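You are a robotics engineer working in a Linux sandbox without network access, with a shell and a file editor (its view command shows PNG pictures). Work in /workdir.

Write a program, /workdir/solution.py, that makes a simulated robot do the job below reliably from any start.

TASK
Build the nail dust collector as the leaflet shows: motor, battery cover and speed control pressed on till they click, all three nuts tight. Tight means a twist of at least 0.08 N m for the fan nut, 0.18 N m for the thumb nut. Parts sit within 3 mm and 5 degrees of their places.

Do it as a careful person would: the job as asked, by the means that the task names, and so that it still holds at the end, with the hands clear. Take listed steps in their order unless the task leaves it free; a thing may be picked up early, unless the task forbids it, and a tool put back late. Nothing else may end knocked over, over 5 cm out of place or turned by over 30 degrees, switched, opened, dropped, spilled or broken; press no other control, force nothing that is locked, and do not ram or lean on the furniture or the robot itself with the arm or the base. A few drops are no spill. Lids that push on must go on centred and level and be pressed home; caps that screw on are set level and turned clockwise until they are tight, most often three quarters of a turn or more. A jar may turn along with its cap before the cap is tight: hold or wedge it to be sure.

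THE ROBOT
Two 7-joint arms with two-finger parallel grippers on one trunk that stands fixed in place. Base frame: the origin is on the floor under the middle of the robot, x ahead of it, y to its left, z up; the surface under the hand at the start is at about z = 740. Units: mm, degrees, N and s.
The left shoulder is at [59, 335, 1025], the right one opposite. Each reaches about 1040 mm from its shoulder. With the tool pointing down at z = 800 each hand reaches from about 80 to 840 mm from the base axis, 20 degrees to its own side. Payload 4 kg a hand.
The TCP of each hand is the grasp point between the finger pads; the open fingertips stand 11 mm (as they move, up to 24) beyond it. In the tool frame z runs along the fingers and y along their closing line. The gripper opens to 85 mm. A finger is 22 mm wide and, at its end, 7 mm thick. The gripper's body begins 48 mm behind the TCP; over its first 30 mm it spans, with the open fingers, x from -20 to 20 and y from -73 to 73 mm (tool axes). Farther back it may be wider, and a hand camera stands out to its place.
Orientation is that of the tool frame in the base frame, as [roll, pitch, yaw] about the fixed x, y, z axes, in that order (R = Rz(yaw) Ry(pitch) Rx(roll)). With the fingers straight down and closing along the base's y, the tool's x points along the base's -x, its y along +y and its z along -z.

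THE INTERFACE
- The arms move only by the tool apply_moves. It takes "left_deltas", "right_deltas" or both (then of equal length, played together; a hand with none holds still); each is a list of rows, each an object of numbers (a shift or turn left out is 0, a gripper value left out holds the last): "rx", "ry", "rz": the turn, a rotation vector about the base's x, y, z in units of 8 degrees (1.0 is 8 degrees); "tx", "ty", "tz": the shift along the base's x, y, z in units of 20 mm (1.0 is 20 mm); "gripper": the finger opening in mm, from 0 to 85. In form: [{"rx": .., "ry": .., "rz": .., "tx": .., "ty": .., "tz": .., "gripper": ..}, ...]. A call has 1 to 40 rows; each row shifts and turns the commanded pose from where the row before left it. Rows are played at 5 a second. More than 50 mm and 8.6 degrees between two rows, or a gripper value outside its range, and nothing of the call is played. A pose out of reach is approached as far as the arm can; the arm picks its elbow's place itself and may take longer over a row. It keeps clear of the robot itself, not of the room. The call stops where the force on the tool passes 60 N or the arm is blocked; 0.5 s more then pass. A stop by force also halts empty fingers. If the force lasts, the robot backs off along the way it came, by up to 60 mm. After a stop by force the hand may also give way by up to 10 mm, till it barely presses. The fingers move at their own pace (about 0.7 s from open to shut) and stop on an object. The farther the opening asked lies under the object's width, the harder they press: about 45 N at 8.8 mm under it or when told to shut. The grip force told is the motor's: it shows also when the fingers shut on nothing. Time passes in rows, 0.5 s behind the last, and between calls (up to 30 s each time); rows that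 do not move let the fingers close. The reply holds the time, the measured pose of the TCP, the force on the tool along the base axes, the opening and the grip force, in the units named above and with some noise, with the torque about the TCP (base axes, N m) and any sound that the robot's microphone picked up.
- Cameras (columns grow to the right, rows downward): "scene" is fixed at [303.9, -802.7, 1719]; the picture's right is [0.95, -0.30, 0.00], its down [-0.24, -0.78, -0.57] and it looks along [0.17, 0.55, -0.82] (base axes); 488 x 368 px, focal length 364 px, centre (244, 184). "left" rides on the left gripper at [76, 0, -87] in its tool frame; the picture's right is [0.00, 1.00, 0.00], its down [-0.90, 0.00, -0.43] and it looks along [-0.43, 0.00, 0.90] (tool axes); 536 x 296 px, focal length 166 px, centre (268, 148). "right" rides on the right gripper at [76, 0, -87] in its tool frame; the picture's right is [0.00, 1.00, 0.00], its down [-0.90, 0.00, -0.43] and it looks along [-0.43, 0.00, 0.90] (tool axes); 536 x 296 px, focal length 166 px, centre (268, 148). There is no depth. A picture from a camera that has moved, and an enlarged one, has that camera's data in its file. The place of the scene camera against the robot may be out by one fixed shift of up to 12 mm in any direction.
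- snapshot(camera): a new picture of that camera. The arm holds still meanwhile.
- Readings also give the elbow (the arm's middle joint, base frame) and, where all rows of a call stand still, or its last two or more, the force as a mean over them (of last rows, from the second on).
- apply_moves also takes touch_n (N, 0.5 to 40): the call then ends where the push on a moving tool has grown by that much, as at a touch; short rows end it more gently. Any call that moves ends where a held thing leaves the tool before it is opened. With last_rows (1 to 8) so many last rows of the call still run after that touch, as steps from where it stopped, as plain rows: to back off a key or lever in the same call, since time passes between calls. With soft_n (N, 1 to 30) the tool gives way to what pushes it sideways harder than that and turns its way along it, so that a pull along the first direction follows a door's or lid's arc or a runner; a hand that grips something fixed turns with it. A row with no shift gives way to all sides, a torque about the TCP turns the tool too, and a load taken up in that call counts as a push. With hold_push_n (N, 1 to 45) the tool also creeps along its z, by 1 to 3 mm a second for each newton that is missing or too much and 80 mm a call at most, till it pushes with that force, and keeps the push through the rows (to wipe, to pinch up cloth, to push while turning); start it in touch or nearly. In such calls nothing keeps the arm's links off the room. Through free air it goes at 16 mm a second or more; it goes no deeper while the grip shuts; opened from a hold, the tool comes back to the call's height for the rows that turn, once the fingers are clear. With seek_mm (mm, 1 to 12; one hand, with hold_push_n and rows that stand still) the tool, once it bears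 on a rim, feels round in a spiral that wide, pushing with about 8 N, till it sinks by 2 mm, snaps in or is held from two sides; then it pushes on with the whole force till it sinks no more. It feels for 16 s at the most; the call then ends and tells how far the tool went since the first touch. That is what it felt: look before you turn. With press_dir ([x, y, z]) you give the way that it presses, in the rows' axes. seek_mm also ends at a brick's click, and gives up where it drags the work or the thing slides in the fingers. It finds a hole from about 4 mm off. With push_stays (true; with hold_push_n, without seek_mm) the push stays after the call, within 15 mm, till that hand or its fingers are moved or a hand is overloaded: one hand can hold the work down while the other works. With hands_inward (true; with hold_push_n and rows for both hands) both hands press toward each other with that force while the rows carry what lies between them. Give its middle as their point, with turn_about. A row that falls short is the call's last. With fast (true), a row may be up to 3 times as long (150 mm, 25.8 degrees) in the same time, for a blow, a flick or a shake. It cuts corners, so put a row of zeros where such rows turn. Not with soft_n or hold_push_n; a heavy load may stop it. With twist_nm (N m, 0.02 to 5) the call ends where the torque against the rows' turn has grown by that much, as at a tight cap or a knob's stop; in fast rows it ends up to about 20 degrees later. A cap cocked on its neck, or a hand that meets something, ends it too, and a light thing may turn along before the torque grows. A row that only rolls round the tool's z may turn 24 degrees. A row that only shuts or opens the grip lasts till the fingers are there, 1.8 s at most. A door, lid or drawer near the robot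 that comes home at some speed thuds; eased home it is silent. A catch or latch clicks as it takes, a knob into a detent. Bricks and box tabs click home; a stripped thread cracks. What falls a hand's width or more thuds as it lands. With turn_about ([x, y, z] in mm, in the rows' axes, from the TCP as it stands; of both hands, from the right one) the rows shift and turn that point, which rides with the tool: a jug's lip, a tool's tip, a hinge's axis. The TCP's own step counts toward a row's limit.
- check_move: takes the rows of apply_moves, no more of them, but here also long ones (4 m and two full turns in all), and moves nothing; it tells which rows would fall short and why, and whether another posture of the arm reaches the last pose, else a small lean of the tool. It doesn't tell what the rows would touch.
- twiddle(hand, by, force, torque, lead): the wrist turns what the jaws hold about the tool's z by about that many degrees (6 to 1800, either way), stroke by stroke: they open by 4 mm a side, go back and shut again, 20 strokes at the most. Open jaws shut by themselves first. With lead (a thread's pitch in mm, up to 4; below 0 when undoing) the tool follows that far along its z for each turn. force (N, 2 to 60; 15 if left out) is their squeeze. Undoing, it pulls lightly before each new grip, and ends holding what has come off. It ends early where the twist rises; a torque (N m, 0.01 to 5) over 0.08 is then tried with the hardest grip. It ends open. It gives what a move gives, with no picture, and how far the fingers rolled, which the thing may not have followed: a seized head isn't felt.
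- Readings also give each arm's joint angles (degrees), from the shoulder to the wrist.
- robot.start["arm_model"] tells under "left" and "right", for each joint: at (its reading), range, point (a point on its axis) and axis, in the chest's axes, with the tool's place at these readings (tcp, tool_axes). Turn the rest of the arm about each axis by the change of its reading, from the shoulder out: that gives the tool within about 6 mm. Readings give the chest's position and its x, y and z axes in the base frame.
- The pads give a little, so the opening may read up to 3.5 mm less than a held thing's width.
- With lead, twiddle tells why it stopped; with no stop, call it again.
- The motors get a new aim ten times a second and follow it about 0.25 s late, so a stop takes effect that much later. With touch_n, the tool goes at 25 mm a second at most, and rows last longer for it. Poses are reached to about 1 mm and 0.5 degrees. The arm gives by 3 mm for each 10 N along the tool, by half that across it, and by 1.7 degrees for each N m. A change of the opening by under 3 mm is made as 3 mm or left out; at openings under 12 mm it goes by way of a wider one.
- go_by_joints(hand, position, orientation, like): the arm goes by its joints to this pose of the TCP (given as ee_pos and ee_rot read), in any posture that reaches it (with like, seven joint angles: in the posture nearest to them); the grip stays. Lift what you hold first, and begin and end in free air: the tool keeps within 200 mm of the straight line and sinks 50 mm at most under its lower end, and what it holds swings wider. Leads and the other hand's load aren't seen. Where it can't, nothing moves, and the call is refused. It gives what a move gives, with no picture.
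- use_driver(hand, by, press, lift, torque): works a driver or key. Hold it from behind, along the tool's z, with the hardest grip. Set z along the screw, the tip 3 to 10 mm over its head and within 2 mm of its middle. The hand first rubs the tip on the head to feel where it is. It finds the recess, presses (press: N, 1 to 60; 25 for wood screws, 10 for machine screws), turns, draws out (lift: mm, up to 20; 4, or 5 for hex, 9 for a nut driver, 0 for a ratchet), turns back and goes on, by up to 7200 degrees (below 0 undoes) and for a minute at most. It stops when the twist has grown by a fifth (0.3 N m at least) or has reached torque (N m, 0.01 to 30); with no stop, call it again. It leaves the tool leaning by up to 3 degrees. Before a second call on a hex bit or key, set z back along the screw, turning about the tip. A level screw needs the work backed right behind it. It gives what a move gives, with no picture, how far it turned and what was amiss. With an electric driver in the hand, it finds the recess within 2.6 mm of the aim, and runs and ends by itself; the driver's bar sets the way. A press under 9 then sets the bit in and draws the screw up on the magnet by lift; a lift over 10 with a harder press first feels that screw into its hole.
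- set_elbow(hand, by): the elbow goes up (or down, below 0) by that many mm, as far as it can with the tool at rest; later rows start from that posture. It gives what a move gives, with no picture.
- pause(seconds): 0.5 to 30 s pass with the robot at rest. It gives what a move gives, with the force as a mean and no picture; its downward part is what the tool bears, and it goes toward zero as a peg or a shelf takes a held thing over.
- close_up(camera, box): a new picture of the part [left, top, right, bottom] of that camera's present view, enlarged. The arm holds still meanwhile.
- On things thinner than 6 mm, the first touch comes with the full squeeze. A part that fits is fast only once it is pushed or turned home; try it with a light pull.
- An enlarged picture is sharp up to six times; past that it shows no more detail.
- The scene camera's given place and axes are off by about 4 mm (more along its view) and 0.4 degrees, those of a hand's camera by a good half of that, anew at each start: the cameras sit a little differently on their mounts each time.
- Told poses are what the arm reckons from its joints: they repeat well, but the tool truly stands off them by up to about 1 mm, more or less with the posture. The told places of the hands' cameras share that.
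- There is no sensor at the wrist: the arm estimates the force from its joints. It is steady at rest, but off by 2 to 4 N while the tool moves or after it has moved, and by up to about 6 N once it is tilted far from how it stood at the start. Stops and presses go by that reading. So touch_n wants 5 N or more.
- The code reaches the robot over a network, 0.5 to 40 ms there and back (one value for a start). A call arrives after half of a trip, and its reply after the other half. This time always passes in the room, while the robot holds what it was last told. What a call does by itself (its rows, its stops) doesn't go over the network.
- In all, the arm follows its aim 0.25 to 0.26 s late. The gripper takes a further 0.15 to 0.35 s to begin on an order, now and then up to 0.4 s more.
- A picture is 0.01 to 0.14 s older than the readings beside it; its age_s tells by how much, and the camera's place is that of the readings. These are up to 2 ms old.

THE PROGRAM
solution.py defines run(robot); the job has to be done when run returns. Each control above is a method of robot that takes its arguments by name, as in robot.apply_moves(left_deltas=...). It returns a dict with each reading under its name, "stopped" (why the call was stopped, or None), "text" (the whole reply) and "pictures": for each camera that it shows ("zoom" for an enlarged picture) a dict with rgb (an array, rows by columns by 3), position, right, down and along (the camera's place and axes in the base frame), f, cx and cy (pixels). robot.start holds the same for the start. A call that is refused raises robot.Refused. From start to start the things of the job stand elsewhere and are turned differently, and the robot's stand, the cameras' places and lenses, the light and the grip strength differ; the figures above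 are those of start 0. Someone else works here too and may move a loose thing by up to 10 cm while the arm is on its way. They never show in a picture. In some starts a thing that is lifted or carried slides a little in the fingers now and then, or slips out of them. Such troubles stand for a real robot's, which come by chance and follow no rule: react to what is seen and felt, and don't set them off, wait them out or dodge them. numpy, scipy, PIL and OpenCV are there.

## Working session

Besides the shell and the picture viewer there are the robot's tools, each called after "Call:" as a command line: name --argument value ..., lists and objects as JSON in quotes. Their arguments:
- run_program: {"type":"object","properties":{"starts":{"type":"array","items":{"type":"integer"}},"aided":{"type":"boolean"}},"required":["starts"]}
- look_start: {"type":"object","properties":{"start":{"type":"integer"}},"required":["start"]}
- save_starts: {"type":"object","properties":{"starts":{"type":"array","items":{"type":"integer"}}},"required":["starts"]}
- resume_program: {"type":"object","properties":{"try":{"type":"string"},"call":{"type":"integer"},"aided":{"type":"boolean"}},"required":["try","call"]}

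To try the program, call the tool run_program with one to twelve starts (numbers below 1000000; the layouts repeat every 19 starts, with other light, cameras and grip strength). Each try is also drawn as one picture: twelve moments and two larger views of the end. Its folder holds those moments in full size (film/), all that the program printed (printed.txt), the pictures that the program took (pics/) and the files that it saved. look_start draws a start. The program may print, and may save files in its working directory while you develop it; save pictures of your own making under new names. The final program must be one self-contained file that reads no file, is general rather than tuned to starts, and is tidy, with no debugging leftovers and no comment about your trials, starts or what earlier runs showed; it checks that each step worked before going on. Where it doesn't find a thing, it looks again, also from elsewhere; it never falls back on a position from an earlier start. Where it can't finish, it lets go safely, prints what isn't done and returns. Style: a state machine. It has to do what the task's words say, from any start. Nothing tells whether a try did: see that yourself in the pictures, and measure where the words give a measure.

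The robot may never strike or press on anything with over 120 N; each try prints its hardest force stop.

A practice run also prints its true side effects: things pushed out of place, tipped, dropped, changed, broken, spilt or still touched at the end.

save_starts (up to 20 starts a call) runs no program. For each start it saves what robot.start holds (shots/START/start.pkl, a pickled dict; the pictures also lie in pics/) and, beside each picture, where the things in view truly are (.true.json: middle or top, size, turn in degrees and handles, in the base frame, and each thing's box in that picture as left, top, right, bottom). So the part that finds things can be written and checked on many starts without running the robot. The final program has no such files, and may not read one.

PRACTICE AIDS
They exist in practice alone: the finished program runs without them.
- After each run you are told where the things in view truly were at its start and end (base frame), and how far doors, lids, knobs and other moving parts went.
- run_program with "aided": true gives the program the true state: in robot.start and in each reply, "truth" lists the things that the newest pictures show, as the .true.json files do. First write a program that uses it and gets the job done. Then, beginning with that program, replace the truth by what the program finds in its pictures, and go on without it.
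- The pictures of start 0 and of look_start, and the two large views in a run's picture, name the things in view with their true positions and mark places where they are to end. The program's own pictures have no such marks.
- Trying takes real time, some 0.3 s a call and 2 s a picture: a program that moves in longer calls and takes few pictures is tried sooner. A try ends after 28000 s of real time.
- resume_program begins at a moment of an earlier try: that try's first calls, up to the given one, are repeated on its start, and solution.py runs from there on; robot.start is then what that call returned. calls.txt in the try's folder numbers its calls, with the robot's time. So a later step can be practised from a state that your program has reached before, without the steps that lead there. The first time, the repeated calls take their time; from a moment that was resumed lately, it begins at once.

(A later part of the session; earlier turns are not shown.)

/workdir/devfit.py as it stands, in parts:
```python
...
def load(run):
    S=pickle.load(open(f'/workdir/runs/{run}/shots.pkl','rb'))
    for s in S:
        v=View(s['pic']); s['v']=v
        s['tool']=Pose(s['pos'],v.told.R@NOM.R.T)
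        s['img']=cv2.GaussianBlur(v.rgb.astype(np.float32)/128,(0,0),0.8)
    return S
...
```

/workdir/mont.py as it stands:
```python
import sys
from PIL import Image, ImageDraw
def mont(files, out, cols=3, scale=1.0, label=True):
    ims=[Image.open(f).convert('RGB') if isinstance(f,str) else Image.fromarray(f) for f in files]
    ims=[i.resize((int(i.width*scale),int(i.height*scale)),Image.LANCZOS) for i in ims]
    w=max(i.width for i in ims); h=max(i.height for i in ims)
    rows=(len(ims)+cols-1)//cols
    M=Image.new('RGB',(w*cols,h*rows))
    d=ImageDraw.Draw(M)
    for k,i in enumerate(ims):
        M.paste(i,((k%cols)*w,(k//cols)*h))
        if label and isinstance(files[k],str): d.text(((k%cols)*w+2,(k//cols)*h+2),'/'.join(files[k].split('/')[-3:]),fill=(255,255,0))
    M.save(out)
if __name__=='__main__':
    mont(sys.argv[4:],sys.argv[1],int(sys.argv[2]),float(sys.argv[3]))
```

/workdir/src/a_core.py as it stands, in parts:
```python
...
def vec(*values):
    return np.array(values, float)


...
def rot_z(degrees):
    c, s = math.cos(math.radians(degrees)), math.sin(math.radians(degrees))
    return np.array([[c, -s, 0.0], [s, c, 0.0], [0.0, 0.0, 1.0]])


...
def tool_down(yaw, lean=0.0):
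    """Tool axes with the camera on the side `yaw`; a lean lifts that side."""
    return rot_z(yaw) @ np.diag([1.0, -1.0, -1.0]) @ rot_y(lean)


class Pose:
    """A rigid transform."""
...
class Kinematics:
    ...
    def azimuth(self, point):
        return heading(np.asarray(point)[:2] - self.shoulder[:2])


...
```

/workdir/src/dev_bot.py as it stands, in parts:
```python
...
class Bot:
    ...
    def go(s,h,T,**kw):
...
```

View /workdir/v/a.png

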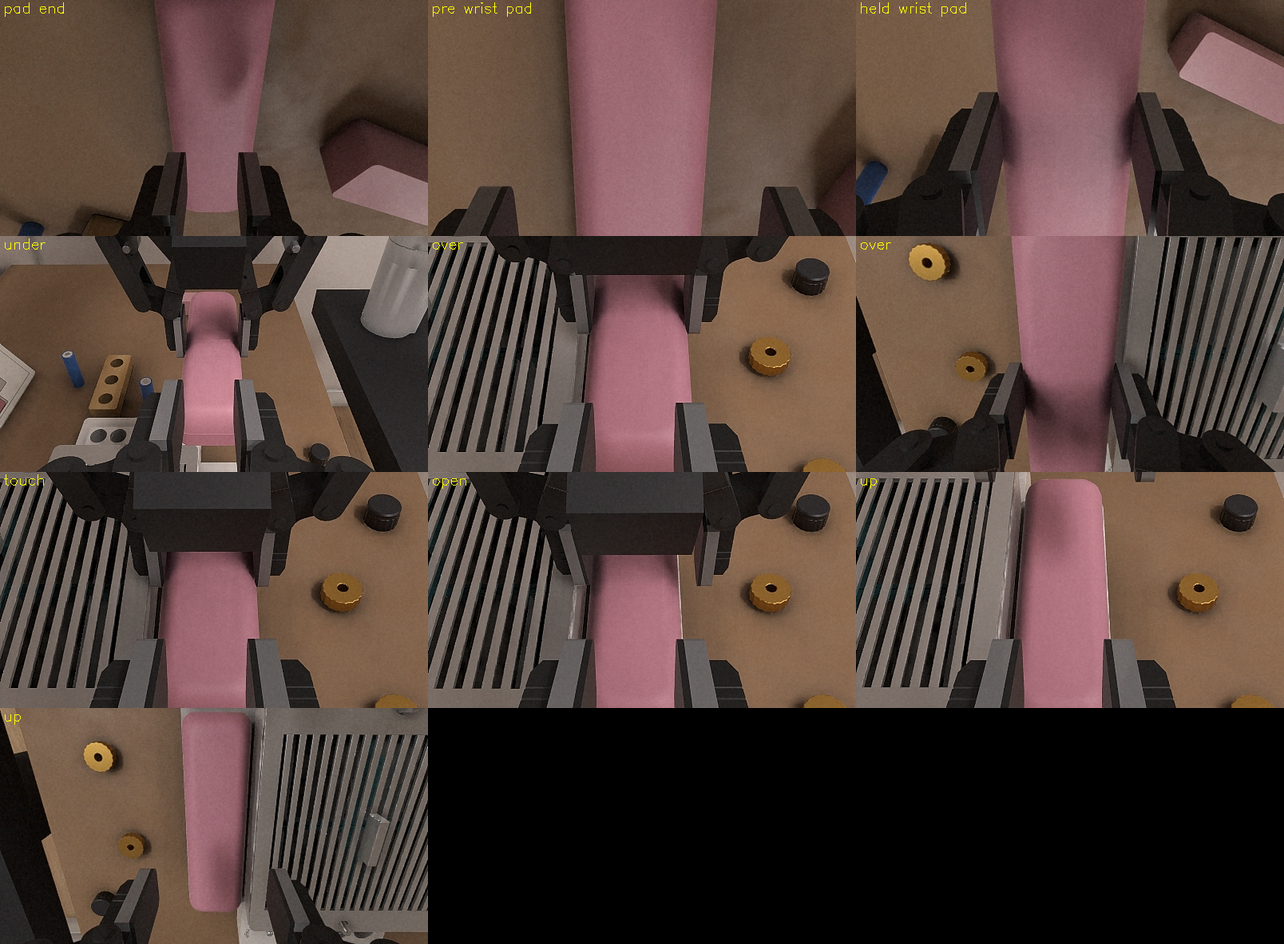

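View /workdir/runs/019_start2/film.png

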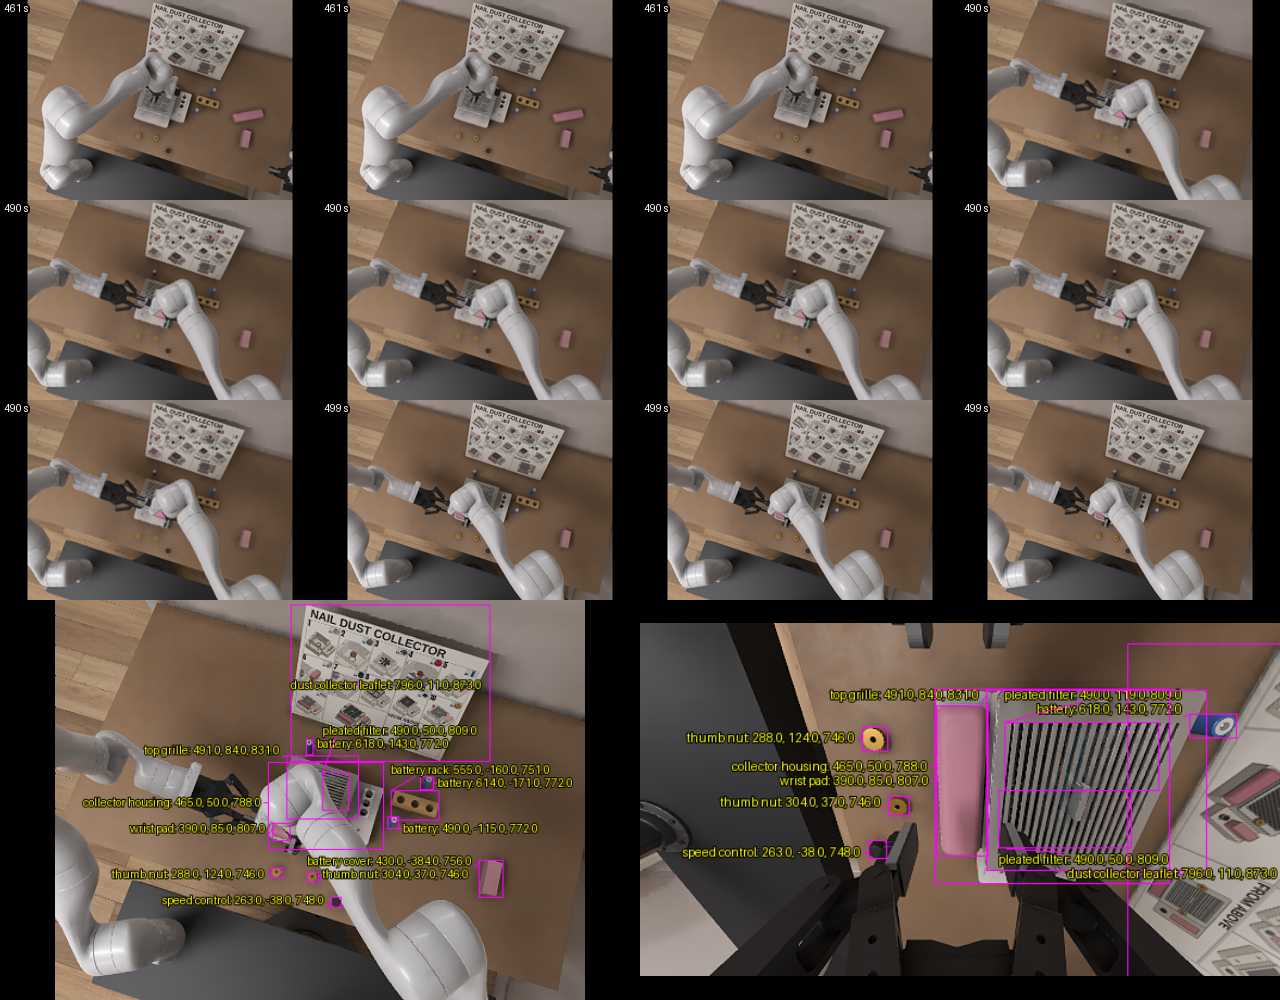

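```bash
cd /workdir
grep -n -B3 -A3 "left the tool" runs/007_start2/log.txt | cut -c1-260 | head -20; python3 - <<'EOF'
import json,glob,pickle
for k in range(19):
    for c in ('scene','left','right'):
        for t in json.load(open(f'shots/{k}/pics/000_{c}.true.json'))['things']:
            if 'leaflet' in t['name']: print(k,t)
s=pickle.load(open('shots/0/start.pkl','rb'))
print(s['arm_model']['left']); print(s.keys())
EOF
python3 mont.py v/a.png 5 0.55 $(for k in 1 3 4 5 6 7 9 10 11 13 14 15 16 17 18; do echo shots/$k/pics/000_scene.png; done)
```

```text
5-move left t 15.9 [441.7 435.8 816. ] ('err', [0.3, 0.2, -0.6], [0.1, -0.2, -0.0]) F [-0.6, -0.8, 0.0] M [0.11, 0.0, 0.13] w 50.4 0.1  
6-move left t 18.3 [440.5 435.6 772. ] ('err', [-0.9, -0.0, 0.4], [0.1, -0.2, -0.0]) F [0.0, 0.2, 0.8] M [0.04, 0.13, 0.28] w 50.4 0.1  
7-grip 26 left t 19.8 [440.5 435.6 772.2]  F [0.1, 0.1, 1.4] M [0.03, 0.13, 0.28] w 35.6 42.0  
8:move left t 20.9 [441.  436.3 846.3] ('err', [-0.4, 0.7, -53.7], [-0.0, -0.0, 0.0]) F [0.2, -0.3, 0.0] M [0.09, 0.05, -0.1] w 26.4 0.0 stopped in row 5 (left hand): the held thing left the tool; the commanded pose is now the measured one ['stopped in row 5 (
9-   truth [('fan motor', [408.0, 429.0, 762.0], [36.0, 36.0, 44.0], 172.0, 0, [740.0, 784.0])]
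10-[-9.          0.         13.60627332] [[ 0.  0.  1.]
11- [-0. -1. -0.]
13 {'name': 'dust collector leaflet', 'centre': [834.0, -41.0, 873.0], 'size': [420.0, 193.0, 265.0], 'yaw': -93.0, 'tilt': 0, 'foot_top_z': [740.0, 1005.0], 'box': [44, 52, 207, 188]}
13 {'name': 'dust collector leaflet', 'centre': [834.0, -41.0, 873.0], 'size': [420.0, 193.0, 265.0], 'yaw': -93.0, 'tilt': 0, 'foot_top_z': [740.0, 1005.0], 'box': [34, 186, 240, 296]}
13 {'name': 'dust collector leaflet', 'centre': [834.0, -41.0, 873.0], 'size': [420.0, 193.0, 265.0], 'yaw': -93.0, 'tilt': 0, 'foot_top_z': [740.0, 1005.0], 'box': [186, 181, 396, 296]}
{'at': [-10.13, 32.37, -47.22, 82.04, 23.89, 75.83, 141.58], 'range': [[-175.0, 175.0], [-126.0, 126.0], [-175.0, 175.0], [2.0, 145.0], [-175.0, 175.0], [-117.0, 117.0], [-175.0, 175.0]], 'point': [[60.0, 330.0, -128.4], [59.1, 335.3, 0.0], [168.8, 361.4, 177.7], [276.5, 376.2, 357.9], [431.8, 245.7, 309.7], [512.3, 181.7, 284.0], [512.4, 181.4, 116.5]], 'axis': [[0.0, 0.0, -1.0], [-0.1759, 0.9844, 0.0], [0.527, 0.0942, 0.8446], [0.4908, 0.7777, -0.3929], [0.7601, -0.6025, -0.2432], [0.6212, 0.7837, 0.0], [0.0013, -0.0011, -1.0]], 'slides': [False, False, False, False, False, False, False], 'tcp': [512.5, 181.3, -25.5], 'tool_axes': [[-1.0, -0.0003, -0.0013], [-0.0003, 1.0, -0.0011], [0.0013, -0.0011, -1.0]]}
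dict_keys(['stopped', 'text', 'clock', 'left_ee_pos', 'left_ee_rot', 'left_ft_force', 'left_wrist_torque', 'left_width', 'left_finger_force', 'left_joint angles', 'left_elbow', 'right_ee_pos', 'right_ee_rot', 'right_ft_force', 'right_wrist_torque', 'right_width', 'right_finger_force', 'right_joint angles', 'right_elbow', 'chest position', 'chest axes', 'pictures', 'arm_model'])
```

View /workdir/v/a.png

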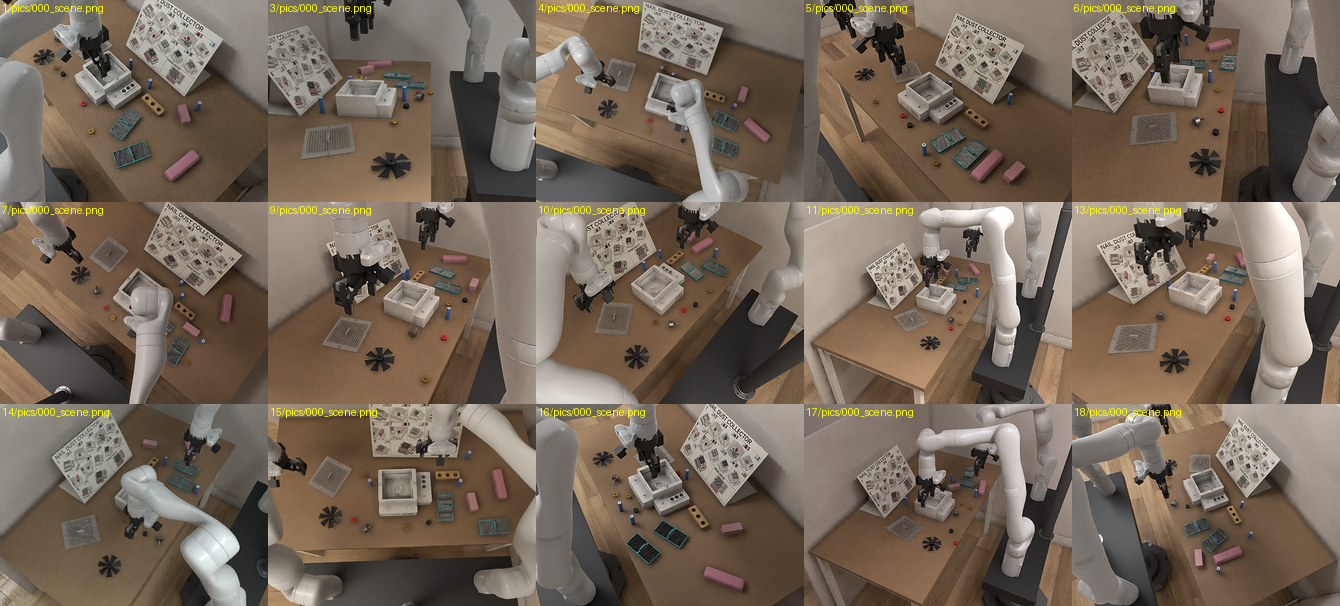

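```bash
cd /workdir && cat devfit.py; sed -n 1,60p fith.py; cat mont.py; python3 - <<'EOF'
import pickle
S=pickle.load(open('runs/019_start2/shots.pkl','rb'))
print({k:(v if k!='rgb' else v.shape) for k,v in S[0]['pic'].items()}, S[0]['pos'],S[0]['rot'])
EOF
```

```text
import sys, pickle, numpy as np, cv2
exec(open('/workdir/src/a_core.py').read())
from mont import mont
NOM=Pose((76,0,-87),np.column_stack([(0,1,0),(-0.9028,0,-0.4300),(-0.4300,0,0.9028)]))
u,_,vt=np.linalg.svd(NOM.R); NOM.R=u@vt
def load(run):
    S=pickle.load(open(f'/workdir/runs/{run}/shots.pkl','rb'))
    for s in S:
        v=View(s['pic']); s['v']=v
        s['tool']=Pose(s['pos'],v.told.R@NOM.R.T)
        s['img']=cv2.GaussianBlur(v.rgb.astype(np.float32)/128,(0,0),0.8)
    return S
def cam(s,m):
    return s['tool']@Pose(NOM.p+m[:3],from_rotvec(m[3:6])@NOM.R)
def seg(a,b,n):
    a,b=vec(*a),vec(*b); t=np.linspace(0,1,n)[:,None]
    return a+(b-a)*t, np.tile((b-a)/norm(b-a),(n,1))
def circ(c,r,n):
    a=np.arange(n)*2*np.pi/n
    return vec(*c)+r*np.c_[np.cos(a),np.sin(a),0*a], np.c_[-np.sin(a),np.cos(a),0*a]
def measure(s,C,P,T,reach_mm,img=None,sign=0):
    v=s['v']; pix=v.project(P,C); t=v.project(P+T*.5,C)-pix; t/=np.linalg.norm(t,axis=1)[:,None]+1e-9
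    n=np.c_[t[:,1],-t[:,0]]
    sc=v.f/np.median((P-C.p)@C.R[:,2]); r=max(2,reach_mm*sc)
    o=np.arange(-np.ceil(r)-1,np.ceil(r)+1.01,.5)
    pr=sum(sample(s['img'] if img is None else img,pix[:,None]+n[:,None]*o[None,:,None]+t[:,None]*k) for k in(-2,-1,0,1,2))/5
    g=pr[:,2:]-pr[:,:-2]
    g=np.linalg.norm(g,axis=2) if g.ndim==3 else np.maximum(-g*sign,0) if sign else abs(g)
    o=o[1:-1]
    k=np.argmax(g*np.exp(-.5*(o/r)**2),1); k=np.clip(k,1,len(o)-2); i=np.arange(len(k))
    for _ in range(2): k=np.clip(k+(g[i,k+1]>g[i,k])-(g[i,k-1]>g[i,k]),1,len(o)-2)
    a,b,c=g[i,k-1],g[i,k],g[i,k+1]
    off=o[k]+.5*np.clip(.5*(a-c)/np.minimum(a-2*b+c,-1e-6),-1,1)
    ok=v.inside(pix,4)&(b>0.03)&(b>=a)&(b>=c)
    return pix+n*off[:,None],n,ok,sc
def draw(s,C,P,scale=2,ok=None):
    im=cv2.resize(s['v'].rgb,None,fx=scale,fy=scale,interpolation=cv2.INTER_CUBIC)
    for i,p in enumerate((s['v'].project(P,C)+.5)*scale-.5):
        if np.all(abs(p)<5000): cv2.circle(im,tuple(np.round(p*8).astype(int).tolist()),8,(0,255,0) if ok is None or ok[i] else (255,0,0),-1,cv2.LINE_AA,3)
    return im
def tri(obs):
    A=np.zeros((3,3));b=np.zeros(3)
    for v,px in obs:
        d=v.rays(px); d/=norm(d); M=np.eye(3)-np.outer(d,d); A+=M; b+=M@v.camera.p
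    return np.linalg.solve(A,b)
def ortho(s,C,pose,half,res):
    xs=np.arange(-half[0],half[0],res); ys=np.arange(-half[1],half[1],res)
    X,Y=np.meshgrid(xs,-ys); return sample(s['v'].rgb,s['v'].project(pose(np.stack([X,Y,0*X],-1)),C))
from devfit import *
S=[s for s in load(sys.argv[1]) if s['tag']!='fingers']
D=dict(rim=82.5,ox=75,oy=86,ix=68,iy=70,deck=41,dy=156,ledge=51,lx=125,ly=86,ringz=8,ri=18.5,ro=21.5,wz=47,wy=124,wx=24,wp=24,wr=9.6,bx=37.4,by=13.3,dx=75,pegz=62,pegy=50,pegx=101,pegr=3,shx=47,shz=52,shr=2.7,sty=78,str=2.5,hx=0,hy=0,hz=0,ha=0,fs=0,k1=0,studz=97)
K=list(D)
def model(d):
    c=[]
    for s in(1,-1):
        c+=[seg((s*d['ox'],-76,d['rim']),(s*d['ox'],76,d['rim']),20),seg((s*d['ix'],-64,d['rim']),(s*d['ix'],64,d['rim']),20)]
        for a,b in((-64,-12),(12,64)): c+=[seg((a,s*d['oy'],d['rim']),(b,s*d['oy'],d['rim']),8),seg((a,s*d['iy'],d['rim']),(b,s*d['iy'],d['rim']),8)]
        c+=[seg((s*d['dx'],-146,d['deck']),(s*d['dx'],-96,d['deck']),10),seg((-116,s*d['ly'],d['ledge']),(-84,s*d['ly'],d['ledge']),8)]
        c+=[seg((d['wx']+s*d['bx'],-d['wy']-9,d['wz']),(d['wx']+s*d['bx'],-d['wy']+9,d['wz']),5),seg((d['wx']-33,-d['wy']+s*d['by'],d['wz']),(d['wx']+33,-d['wy']+s*d['by'],d['wz']),12)]
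        c+=[circ((-d['pegx'],s*d['pegy'],d['pegz']),d['pegr'],8),circ((0,s*d['sty'],d['studz']),d['str'],8)]
    c+=[seg((-66,-d['dy'],d['deck']),(66,-d['dy'],d['deck']),20),seg((-d['lx'],-76,d['ledge']),(-d['lx'],76,d['ledge']),20)]
    c+=[circ((0,0,d['ringz']),d['ri'],24),circ((0,0,d['ringz']),d['ro'],24),circ((-d['shx'],-d['wy'],d['shz']),d['shr'],8)]
    c+=[circ((d['wx']+k*d['wp'],-d['wy'],d['wz']),d['wr'],16) for k in(-1,0,1)]
    return np.vstack([x[0] for x in c]),np.vstack([x[1] for x in c])
def visible(P,c,tool,H):
    t=np.linspace(.01,1,120)[None,:,None]**2; Q=P[:,None]+(c-P[:,None])*t
    x,y,z=abs(Q[...,0]),abs(Q[...,1]),Q[...,2]
    hit=(x<75)&(y<86)&(z<80)&((x>69)|(y>71))
    L=tool.inverse()(H(Q)); hit|=(abs(L[...,0])<16)&(L[...,2]<13)&((abs(L[...,1])>39)|(L[...,2]<-40))
    return ~hit.any(1)
O=vec(*map(float,sys.argv[2:4]),740)
x=np.r_[np.zeros(12),np.zeros(3),[D[k] for k in K]]
def un(x): return {'left':x[:6],'right':x[6:12]},upright(O[0]+x[12],O[1]+x[13],740,x[14]),dict(zip(K,x[15:]))
x[:15]=[-0.04,2.27,-2.57,-0.04,0.06,0.03,-0.16,0.88,1.23,-0.04,-0.05,0.13,0.48,0.7,-0.1] if '006' in sys.argv[1] else 0
def proj(s,P,C,d):
    if s['hand']=='left': P=upright(d['hx'],d['hy'],d['hz'],0)(O+(P-O)@rot_z(d['ha']/10).T)
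    v=s['v']; l=(P-C.p)@C.R; u=l[:,:2]/l[:,2:]
    return v.centre+v.f*u*(1+d['fs']/1000*int(sys.argv[4])+d['k1']/1000*int(sys.argv[4])*(u**2).sum(1,keepdims=True))
for reach in (1.5,1.2,1,1,1):
    m,H,d=un(x); P,T=model(d); M=[]
    for s in S:
        C=cam(s,m[s['hand']]); q,n,ok,sc=measure(s,C,H(P),T@H.R.T,reach); ok&=visible(P,H.inverse()(C.p),s['tool'],H); M.append((q,n,ok,sc))
    def res(x):
        m,H,d=un(x); P=H(model(d)[0])
        return np.concatenate([((proj(s,P,cam(s,m[s['hand']]),d)-q)*n).sum(1)[ok]/sc for s,(q,n,ok,sc) in zip(S,M)]+[x[:12]*.05,(x[15:]-[D[k] for k in K])*.05])
    r=optimize.least_squares(res,x,loss='cauchy',f_scale=reach/5); x=r.x
    if reach==1: print(reach,np.median(abs(r.fun)).round(3),x[:15].round(2))
m,H,d=un(x); print({k:round(float(v),2) for k,v in d.items()})
P=H(model(d)[0])
pickle.dump(m,open('v/mount.pkl','wb'))
import sys
from PIL import Image, ImageDraw
def mont(files, out, cols=3, scale=1.0, label=True):
    ims=[Image.open(f).convert('RGB') if isinstance(f,str) else Image.fromarray(f) for f in files]
    ims=[i.resize((int(i.width*scale),int(i.height*scale)),Image.LANCZOS) for i in ims]
    w=max(i.width for i in ims); h=max(i.height for i in ims)
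    rows=(len(ims)+cols-1)//cols
    M=Image.new('RGB',(w*cols,h*rows))
    d=ImageDraw.Draw(M)
    for k,i in enumerate(ims):
        M.paste(i,((k%cols)*w,(k//cols)*h))
        if label and isinstance(files[k],str): d.text(((k%cols)*w+2,(k//cols)*h+2),'/'.join(files[k].split('/')[-3:]),fill=(255,255,0))
    M.save(out)
if __name__=='__main__':
    mont(sys.argv[4:],sys.argv[1],int(sys.argv[2]),float(sys.argv[3]))
{'position': array([ 608.2, -481.1,  873.2]), 'right': array([-0.8807, -0.4736,  0.0017]), 'down': array([-0.33  ,  0.6164,  0.7149]), 'along': array([-0.3396,  0.629 , -0.6992]), 'f': 415.7, 'cx': 268.5, 'cy': 148.5, 'age_s': 0.042, 'rgb': (296, 536, 3)} [559.2, -391.4, 818.2] [179.9, 20.1, -61.8]
```

```bash
cd /workdir && cat > t1.py <<'EOF'
def run(robot):
    b=Bot(robot)
    c=[t for t in robot.start['truth'] if t['name']=='collector housing'][0]['centre']
    def shot(h,box,tag):
        o=robot.close_up(camera=h,box=box)
        b.shots.append(dict(hand=h,tag=tag,pic=o['pictures']['zoom'],pos=b.last[h+'_ee_pos'],rot=b.last[h+'_ee_rot'],width=b.last[h+'_width'],truth=o.get('truth')))
    def station(x,y,hgt,yaw,lean):
        R=tool_down(yaw,lean); return Pose(vec(x,y,740+hgt)-R@vec(76,0,-87),R)
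    for h,s,ys in (('left',1,(200,250)),('right',-1,(-400,-400))):
        for x,y in ((730,ys[0]),(420,ys[1])):
            b.go(h,station(x,y,430,0,11)); shot(h,[88,0,448,199],'survey')
        b.go(h,Pose((330,470*s,1000),tool_down(0)))
    H=vec(c[0],c[1],740)
    for h,s in (('left',1),('right',-1)):
        az=b.k[h].azimuth(H)
        for d in (-120,0,120):
            T=Pose(H+vec(0,0,190)-rot_z(az+d*s)@vec(15,0,0),tool_down(az+d*s))
            if b.go(h,T): shot(h,[68,0,468,221],'calib')
        b.go(h,Pose((330,470*s,1000),tool_down(0)))
    pickle.dump(b.shots,open('shots.pkl','wb'))
EOF
cat src/a_core.py src/dev_bot.py src/dev_put.py t1.py > solution.py
```

```text
(no output)
```

Call:
run_program --starts '[0,4,5,7,14,17]' --aided true

```text
start 0: the program ran to its end; ended at 63 s after 20 calls; force stops 0; side effects: none; picture: runs/020_start0/film.png
truly, at the start (base frame, mm): fan wheel middle [488.0, 206.0, 748.0], turned -99.0 degrees; battery middle [667.0, -493.0, 772.0], turned -144.0 degrees; battery middle [727.0, -327.0, 772.0], turned 129.0 degrees; battery middle [706.0, -245.0, 772.0], turned -23.0 degrees; pleated filter middle [440.0, -329.0, 752.0], turned -86.0 degrees; pleated filter middle [546.0, -444.0, 752.0], turned -82.0 degrees; top grille middle [686.0, 168.0, 748.0], turned -127.0 degrees; wrist pad middle [447.0, -537.0, 755.0], turned -171.0 degrees; fan motor middle [722.0, -36.0, 758.0], turned -83.0 degrees; fan nut middle [401.0, 95.0, 746.0], turned 82.0 degrees; battery cover middle [661.0, -658.0, 756.0], turned 134.0 degrees; speed control middle [369.0, -189.0, 748.0], turned -146.0 degrees; thumb nut middle [510.0, 10.0, 746.0], turned 77.0 degrees; thumb nut middle [432.0, -92.0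, 746.0], turned 42.0 degrees; collector housing middle [565.0, -151.0, 788.0], turned -90.0 degrees; battery rack middle [655.0, -360.0, 751.0], turned -90.0 degrees
truly, at the end (base frame, mm): fan wheel middle [488.0, 206.0, 748.0], turned -99.0 degrees; battery middle [667.0, -493.0, 772.0], turned -144.0 degrees; battery middle [727.0, -327.0, 772.0], turned 129.0 degrees; battery middle [706.0, -245.0, 772.0], turned -23.0 degrees; pleated filter middle [440.0, -329.0, 752.0], turned -86.0 degrees; pleated filter middle [546.0, -444.0, 752.0], turned -82.0 degrees; top grille middle [686.0, 168.0, 748.0], turned -127.0 degrees; wrist pad middle [447.0, -537.0, 755.0], turned -171.0 degrees; fan motor middle [722.0, -36.0, 758.0], turned -83.0 degrees; fan nut middle [401.0, 95.0, 746.0], turned 82.0 degrees; battery cover middle [661.0, -658.0, 756.0], turned 134.0 degrees; speed control middle [369.0, -189.0, 748.0], turned -146.0 degrees; thumb nut middle [510.0, 10.0, 746.0], turned 77.0 degrees; thumb nut middle [432.0, -92.0, 746.0], turned 42.0 degrees; battery rack middle [655.0, -360.0, 751.0], turned -90.0 degrees

start 4: the program ran to its end; ended at 55 s after 18 calls; force stops 0; side effects: none; picture: runs/020_start4/film.png
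truly, at the start (base frame, mm): fan wheel middle [457.0, 165.0, 748.0], turned 153.0 degrees; battery middle [680.0, -474.0, 772.0], turned 121.0 degrees; battery middle [479.0, -270.0, 772.0], turned -107.0 degrees; battery middle [741.0, -112.0, 772.0], turned -154.0 degrees; pleated filter middle [596.0, -451.0, 752.0], turned 172.0 degrees; pleated filter middle [460.0, -484.0, 752.0], turned 179.0 degrees; top grille middle [664.0, 182.0, 748.0], turned 4.0 degrees; wrist pad middle [602.0, -623.0, 755.0], turned 66.0 degrees; fan motor middle [771.0, -52.0, 758.0], turned -109.0 degrees; fan nut middle [468.0, -70.0, 746.0], turned 109.0 degrees; battery cover middle [764.0, -503.0, 756.0], turned 89.0 degrees; speed control middle [424.0, -273.0, 748.0], turned -47.0 degrees; thumb nut middle [631.0, -345.0, 746.0], turned -101.0 degrees; thumb nut middle [418.0, -82.0, 746.0], turned -175.0 degrees; collector housing middle [615.0, -151.0, 788.0], turned -90.0 degrees; battery rack middle [705.0, -360.0, 751.0], turned -90.0 degrees
truly, at the end (base frame, mm): fan wheel middle [457.0, 165.0, 748.0], turned 153.0 degrees; battery middle [680.0, -474.0, 772.0], turned 121.0 degrees; battery middle [479.0, -270.0, 772.0], turned -107.0 degrees; battery middle [741.0, -112.0, 772.0], turned -154.0 degrees; pleated filter middle [596.0, -451.0, 752.0], turned 172.0 degrees; pleated filter middle [460.0, -484.0, 752.0], turned 179.0 degrees; top grille middle [664.0, 182.0, 748.0], turned 4.0 degrees; wrist pad middle [602.0, -623.0, 755.0], turned 66.0 degrees; fan motor middle [771.0, -52.0, 758.0], turned -109.0 degrees; fan nut middle [468.0, -70.0, 746.0], turned 109.0 degrees; battery cover middle [764.0, -503.0, 756.0], turned 89.0 degrees; speed control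 middle [424.0, -273.0, 748.0], turned -47.0 degrees; thumb nut middle [631.0, -345.0, 746.0], turned -101.0 degrees; thumb nut middle [418.0, -82.0, 746.0], turned -175.0 degrees

start 5: the program ran to its end; ended at 55 s after 18 calls; force stops 0; side effects: none; picture: runs/020_start5/film.png
truly, at the start (base frame, mm): fan wheel middle [502.0, 266.0, 748.0], turned -104.0 degrees; battery middle [899.0, -394.0, 772.0], turned 5.0 degrees; battery middle [422.0, -340.0, 772.0], turned -178.0 degrees; battery middle [754.0, -142.0, 772.0], turned 30.0 degrees; pleated filter middle [536.0, -355.0, 752.0], turned -98.0 degrees; pleated filter middle [555.0, -461.0, 752.0], turned -88.0 degrees; top grille middle [688.0, 143.0, 748.0], turned -111.0 degrees; wrist pad middle [563.0, -541.0, 755.0], turned 2.0 degrees; fan motor middle [768.0, -81.0, 758.0], turned 59.0 degrees; fan nut middle [478.0, -122.0, 746.0], turned 3.0 degrees; battery cover middle [608.0, -625.0, 756.0], turned 88.0 degrees; speed control middle [465.0, -188.0, 748.0], turned -24.0 degrees; thumb nut middle [430.0, 40.0, 746.0], turned -64.0 degrees; thumb nut middle [427.0, -401.0, 746.0], turned -140.0 degrees; collector housing middle [615.0, -151.0, 788.0], turned -90.0 degrees
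truly, at the end (base frame, mm): fan wheel middle [502.0, 266.0, 748.0], turned -104.0 degrees; battery middle [899.0, -394.0, 772.0], turned 5.0 degrees; battery middle [422.0, -340.0, 772.0], turned -178.0 degrees; battery middle [754.0, -142.0, 772.0], turned 30.0 degrees; pleated filter middle [536.0, -355.0, 752.0], turned -98.0 degrees; pleated filter middle [555.0, -461.0, 752.0], turned -88.0 degrees; top grille middle [688.0, 143.0, 748.0], turned -111.0 degrees; wrist pad middle [563.0, -541.0, 755.0], turned 2.0 degrees; fan motor middle [768.0, -81.0, 758.0], turned 59.0 degrees; fan nut middle [478.0, -122.0, 746.0], turned 3.0 degrees; battery cover middle [608.0, -625.0, 756.0], turned 88.0 degrees; speed control middle [465.0, -188.0, 748.0], turned -24.0 degrees; thumb nut middle [430.0, 40.0, 746.0], turned -64.0 degrees; thumb nut middle [427.0, -401.0, 746.0], turned -140.0 degrees

start 7: the program ran to its end; ended at 82 s after 24 calls; force stops 0; side effects: none; picture: runs/020_start7/film.png
truly, at the start (base frame, mm): fan wheel middle [457.0, 352.0, 748.0], turned 109.0 degrees; battery middle [703.0, -149.0, 772.0], turned -11.0 degrees; battery middle [756.0, -105.0, 772.0], turned 128.0 degrees; battery middle [579.0, -367.0, 772.0], turned -47.0 degrees; pleated filter middle [490.0, -181.0, 752.0], turned -94.0 degrees; pleated filter middle [465.0, -300.0, 752.0], turned -84.0 degrees; top grille middle [654.0, 312.0, 748.0], turned 0.0 degrees; wrist pad middle [807.0, -372.0, 755.0], turned 27.0 degrees; fan motor middle [450.0, 223.0, 758.0], turned 46.0 degrees; fan nut middle [407.0, 124.0, 746.0], turned -34.0 degrees; battery cover middle [598.0, -293.0, 756.0], turned -178.0 degrees; speed control middle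 [392.0, -91.0, 748.0], turned -140.0 degrees; thumb nut middle [390.0, 59.0, 746.0], turned -113.0 degrees; thumb nut middle [450.0, -375.0, 746.0], turned 52.0 degrees; collector housing middle [565.0, -1.0, 788.0], turned -90.0 degrees; battery rack middle [655.0, -210.0, 751.0], turned -90.0 degrees
truly, at the end (base frame, mm): fan wheel middle [457.0, 352.0, 748.0], turned 109.0 degrees; battery middle [703.0, -149.0, 772.0], turned -11.0 degrees; battery middle [756.0, -105.0, 772.0], turned 128.0 degrees; battery middle [579.0, -367.0, 772.0], turned -47.0 degrees; pleated filter middle [490.0, -181.0, 752.0], turned -94.0 degrees; pleated filter middle [465.0, -300.0, 752.0], turned -84.0 degrees; top grille middle [654.0, 312.0, 748.0], turned 0.0 degrees; wrist pad middle [807.0, -372.0, 755.0], turned 27.0 degrees; fan motor middle [450.0, 223.0, 758.0], turned 46.0 degrees; fan nut middle [407.0, 124.0, 746.0], turned -34.0 degrees; battery cover middle [598.0, -293.0, 756.0], turned -178.0 degrees; speed control middle [392.0, -91.0, 748.0], turned -140.0 degrees; thumb nut middle [390.0, 59.0, 746.0], turned -113.0 degrees; thumb nut middle [450.0, -375.0, 746.0], turned 52.0 degrees

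start 14: the program ran to its end; ended at 82 s after 24 calls; force stops 0; side effects: none; picture: runs/020_start14/film.png
truly, at the start (base frame, mm): fan wheel middle [542.0, 396.0, 748.0], turned 121.0 degrees; battery middle [405.0, -191.0, 772.0], turned -112.0 degrees; battery middle [440.0, -49.0, 772.0], turned 34.0 degrees; battery middle [645.0, -269.0, 772.0], turned 32.0 degrees; pleated filter middle [501.0, -205.0, 752.0], turned -87.0 degrees; pleated filter middle [530.0, -309.0, 752.0], turned -86.0 degrees; top grille middle [768.0, 336.0, 748.0], turned -129.0 degrees; wrist pad middle [580.0, -444.0, 755.0], turned -50.0 degrees; fan motor middle [416.0, 166.0, 758.0], turned 111.0 degrees; fan nut middle [774.0, -67.0, 746.0], turned 78.0 degrees; battery cover middle [797.0, -344.0, 756.0], turned -69.0 degrees; speed control middle [497.0, 168.0, 748.0], turned 117.0 degrees; thumb nut middle [617.0, 156.0, 746.0], turned -31.0 degrees; thumb nut middle [650.0, -170.0, 746.0], turned -96.0 degrees; collector housing middle [615.0, -1.0, 788.0], turned -90.0 degrees; battery rack middle [705.0, -210.0, 751.0], turned -90.0 degrees
truly, at the end (base frame, mm): fan wheel middle [542.0, 396.0, 748.0], turned 121.0 degrees; battery middle [405.0, -191.0, 772.0], turned -112.0 degrees; battery middle [440.0, -49.0, 772.0], turned 34.0 degrees; battery middle [645.0, -269.0, 772.0], turned 32.0 degrees; pleated filter middle [501.0, -205.0, 752.0], turned -87.0 degrees; pleated filter middle [530.0, -309.0, 752.0], turned -86.0 degrees; top grille middle [768.0, 336.0, 748.0], turned -129.0 degrees; wrist pad middle [580.0, -444.0, 755.0], turned -50.0 degrees; fan motor middle [416.0, 166.0, 758.0], turned 111.0 degrees; fan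 nut middle [774.0, -67.0, 746.0], turned 78.0 degrees; battery cover middle [797.0, -344.0, 756.0], turned -69.0 degrees; speed control middle [497.0, 168.0, 748.0], turned 117.0 degrees; thumb nut middle [617.0, 156.0, 746.0], turned -31.0 degrees; thumb nut middle [650.0, -170.0, 746.0], turned -96.0 degrees

start 17: the program ran to its end; ended at 81 s after 24 calls; force stops 0; side effects: none; picture: runs/020_start17/film.png
truly, at the start (base frame, mm): fan wheel middle [496.0, 357.0, 748.0], turned -149.0 degrees; battery middle [643.0, -235.0, 772.0], turned -131.0 degrees; battery middle [427.0, -140.0, 772.0], turned -118.0 degrees; battery middle [797.0, 134.0, 772.0], turned -105.0 degrees; pleated filter middle [570.0, -397.0, 752.0], turned 11.0 degrees; pleated filter middle [540.0, -255.0, 752.0], turned -90.0 degrees; top grille middle [694.0, 318.0, 748.0], turned 166.0 degrees; wrist pad middle [420.0, -247.0, 755.0], turned -77.0 degrees; fan motor middle [475.0, 71.0, 758.0], turned -69.0 degrees; fan nut middle [378.0, 296.0, 746.0], turned 10.0 degrees; battery cover middle [593.0, -161.0, 756.0], turned 135.0 degrees; speed control middle [440.0, 223.0, 748.0], turned 100.0 degrees; thumb nut middle [478.0, -31.0, 746.0], turned -98.0 degrees; thumb nut middle [419.0, -17.0, 746.0], turned -152.0 degrees; collector housing middle [615.0, 49.0, 788.0], turned -90.0 degrees
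truly, at the end (base frame, mm): fan wheel middle [496.0, 357.0, 748.0], turned -149.0 degrees; battery middle [643.0, -235.0, 772.0], turned -131.0 degrees; battery middle [427.0, -140.0, 772.0], turned -118.0 degrees; battery middle [797.0, 134.0, 772.0], turned -105.0 degrees; pleated filter middle [540.0, -255.0, 752.0], turned -90.0 degrees; top grille middle [694.0, 318.0, 748.0], turned 166.0 degrees; wrist pad middle [420.0, -247.0, 755.0], turned -77.0 degrees; fan motor middle [475.0, 71.0, 758.0], turned -69.0 degrees; fan nut middle [378.0, 296.0, 746.0], turned 10.0 degrees; battery cover middle [593.0, -161.0, 756.0], turned 135.0 degrees; speed control middle [440.0, 223.0, 748.0], turned 100.0 degrees; thumb nut middle [478.0, -31.0, 746.0], turned -98.0 degrees; thumb nut middle [419.0, -17.0, 746.0], turned -152.0 degrees
```

```bash
cd /workdir; for d in $(ls -d runs/* | tail -6); do echo $d $(stat -c %y $d/solution.py | cut -c12-19) $(stat -c %y $d/log.txt | cut -c12-19) $(grep -v "^   q" $d/log.txt | tail -1 | cut -c1-20) $(grep -c "UNREACH\|REFUSED" $d/log.txt); done
```

```text
runs/020_start0 11:30:04 11:31:02 go r t64/57 [ 330.5 2
runs/020_start14 11:29:48 11:31:09 go r t82/78 [ 330.3 0
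runs/020_start17 11:29:49 11:31:07 go r t81/76 [ 329.7 0
runs/020_start4 11:29:49 11:30:42 go r t55/51 [ 330.1 3
runs/020_start5 11:29:49 11:30:40 go r t55/48 [ 329.6 3
runs/020_start7 11:30:03 11:31:20 go r t82/74 [ 329.5 0
```

```bash
cd /workdir && python3 - <<'EOF'
import pickle
from mont import mont
ims=[]
for k in (5,14,17):
    S=pickle.load(open(f'runs/020_start{k}/shots.pkl','rb'))
    ims+=[s['pic']['rgb'] for s in S if s['tag']=='survey']+[s['pic']['rgb'] for s in S if s['tag']=='calib'][-2:]
mont(ims,'v/a.png',3,0.85)
EOF
```

```text
(no output)
```

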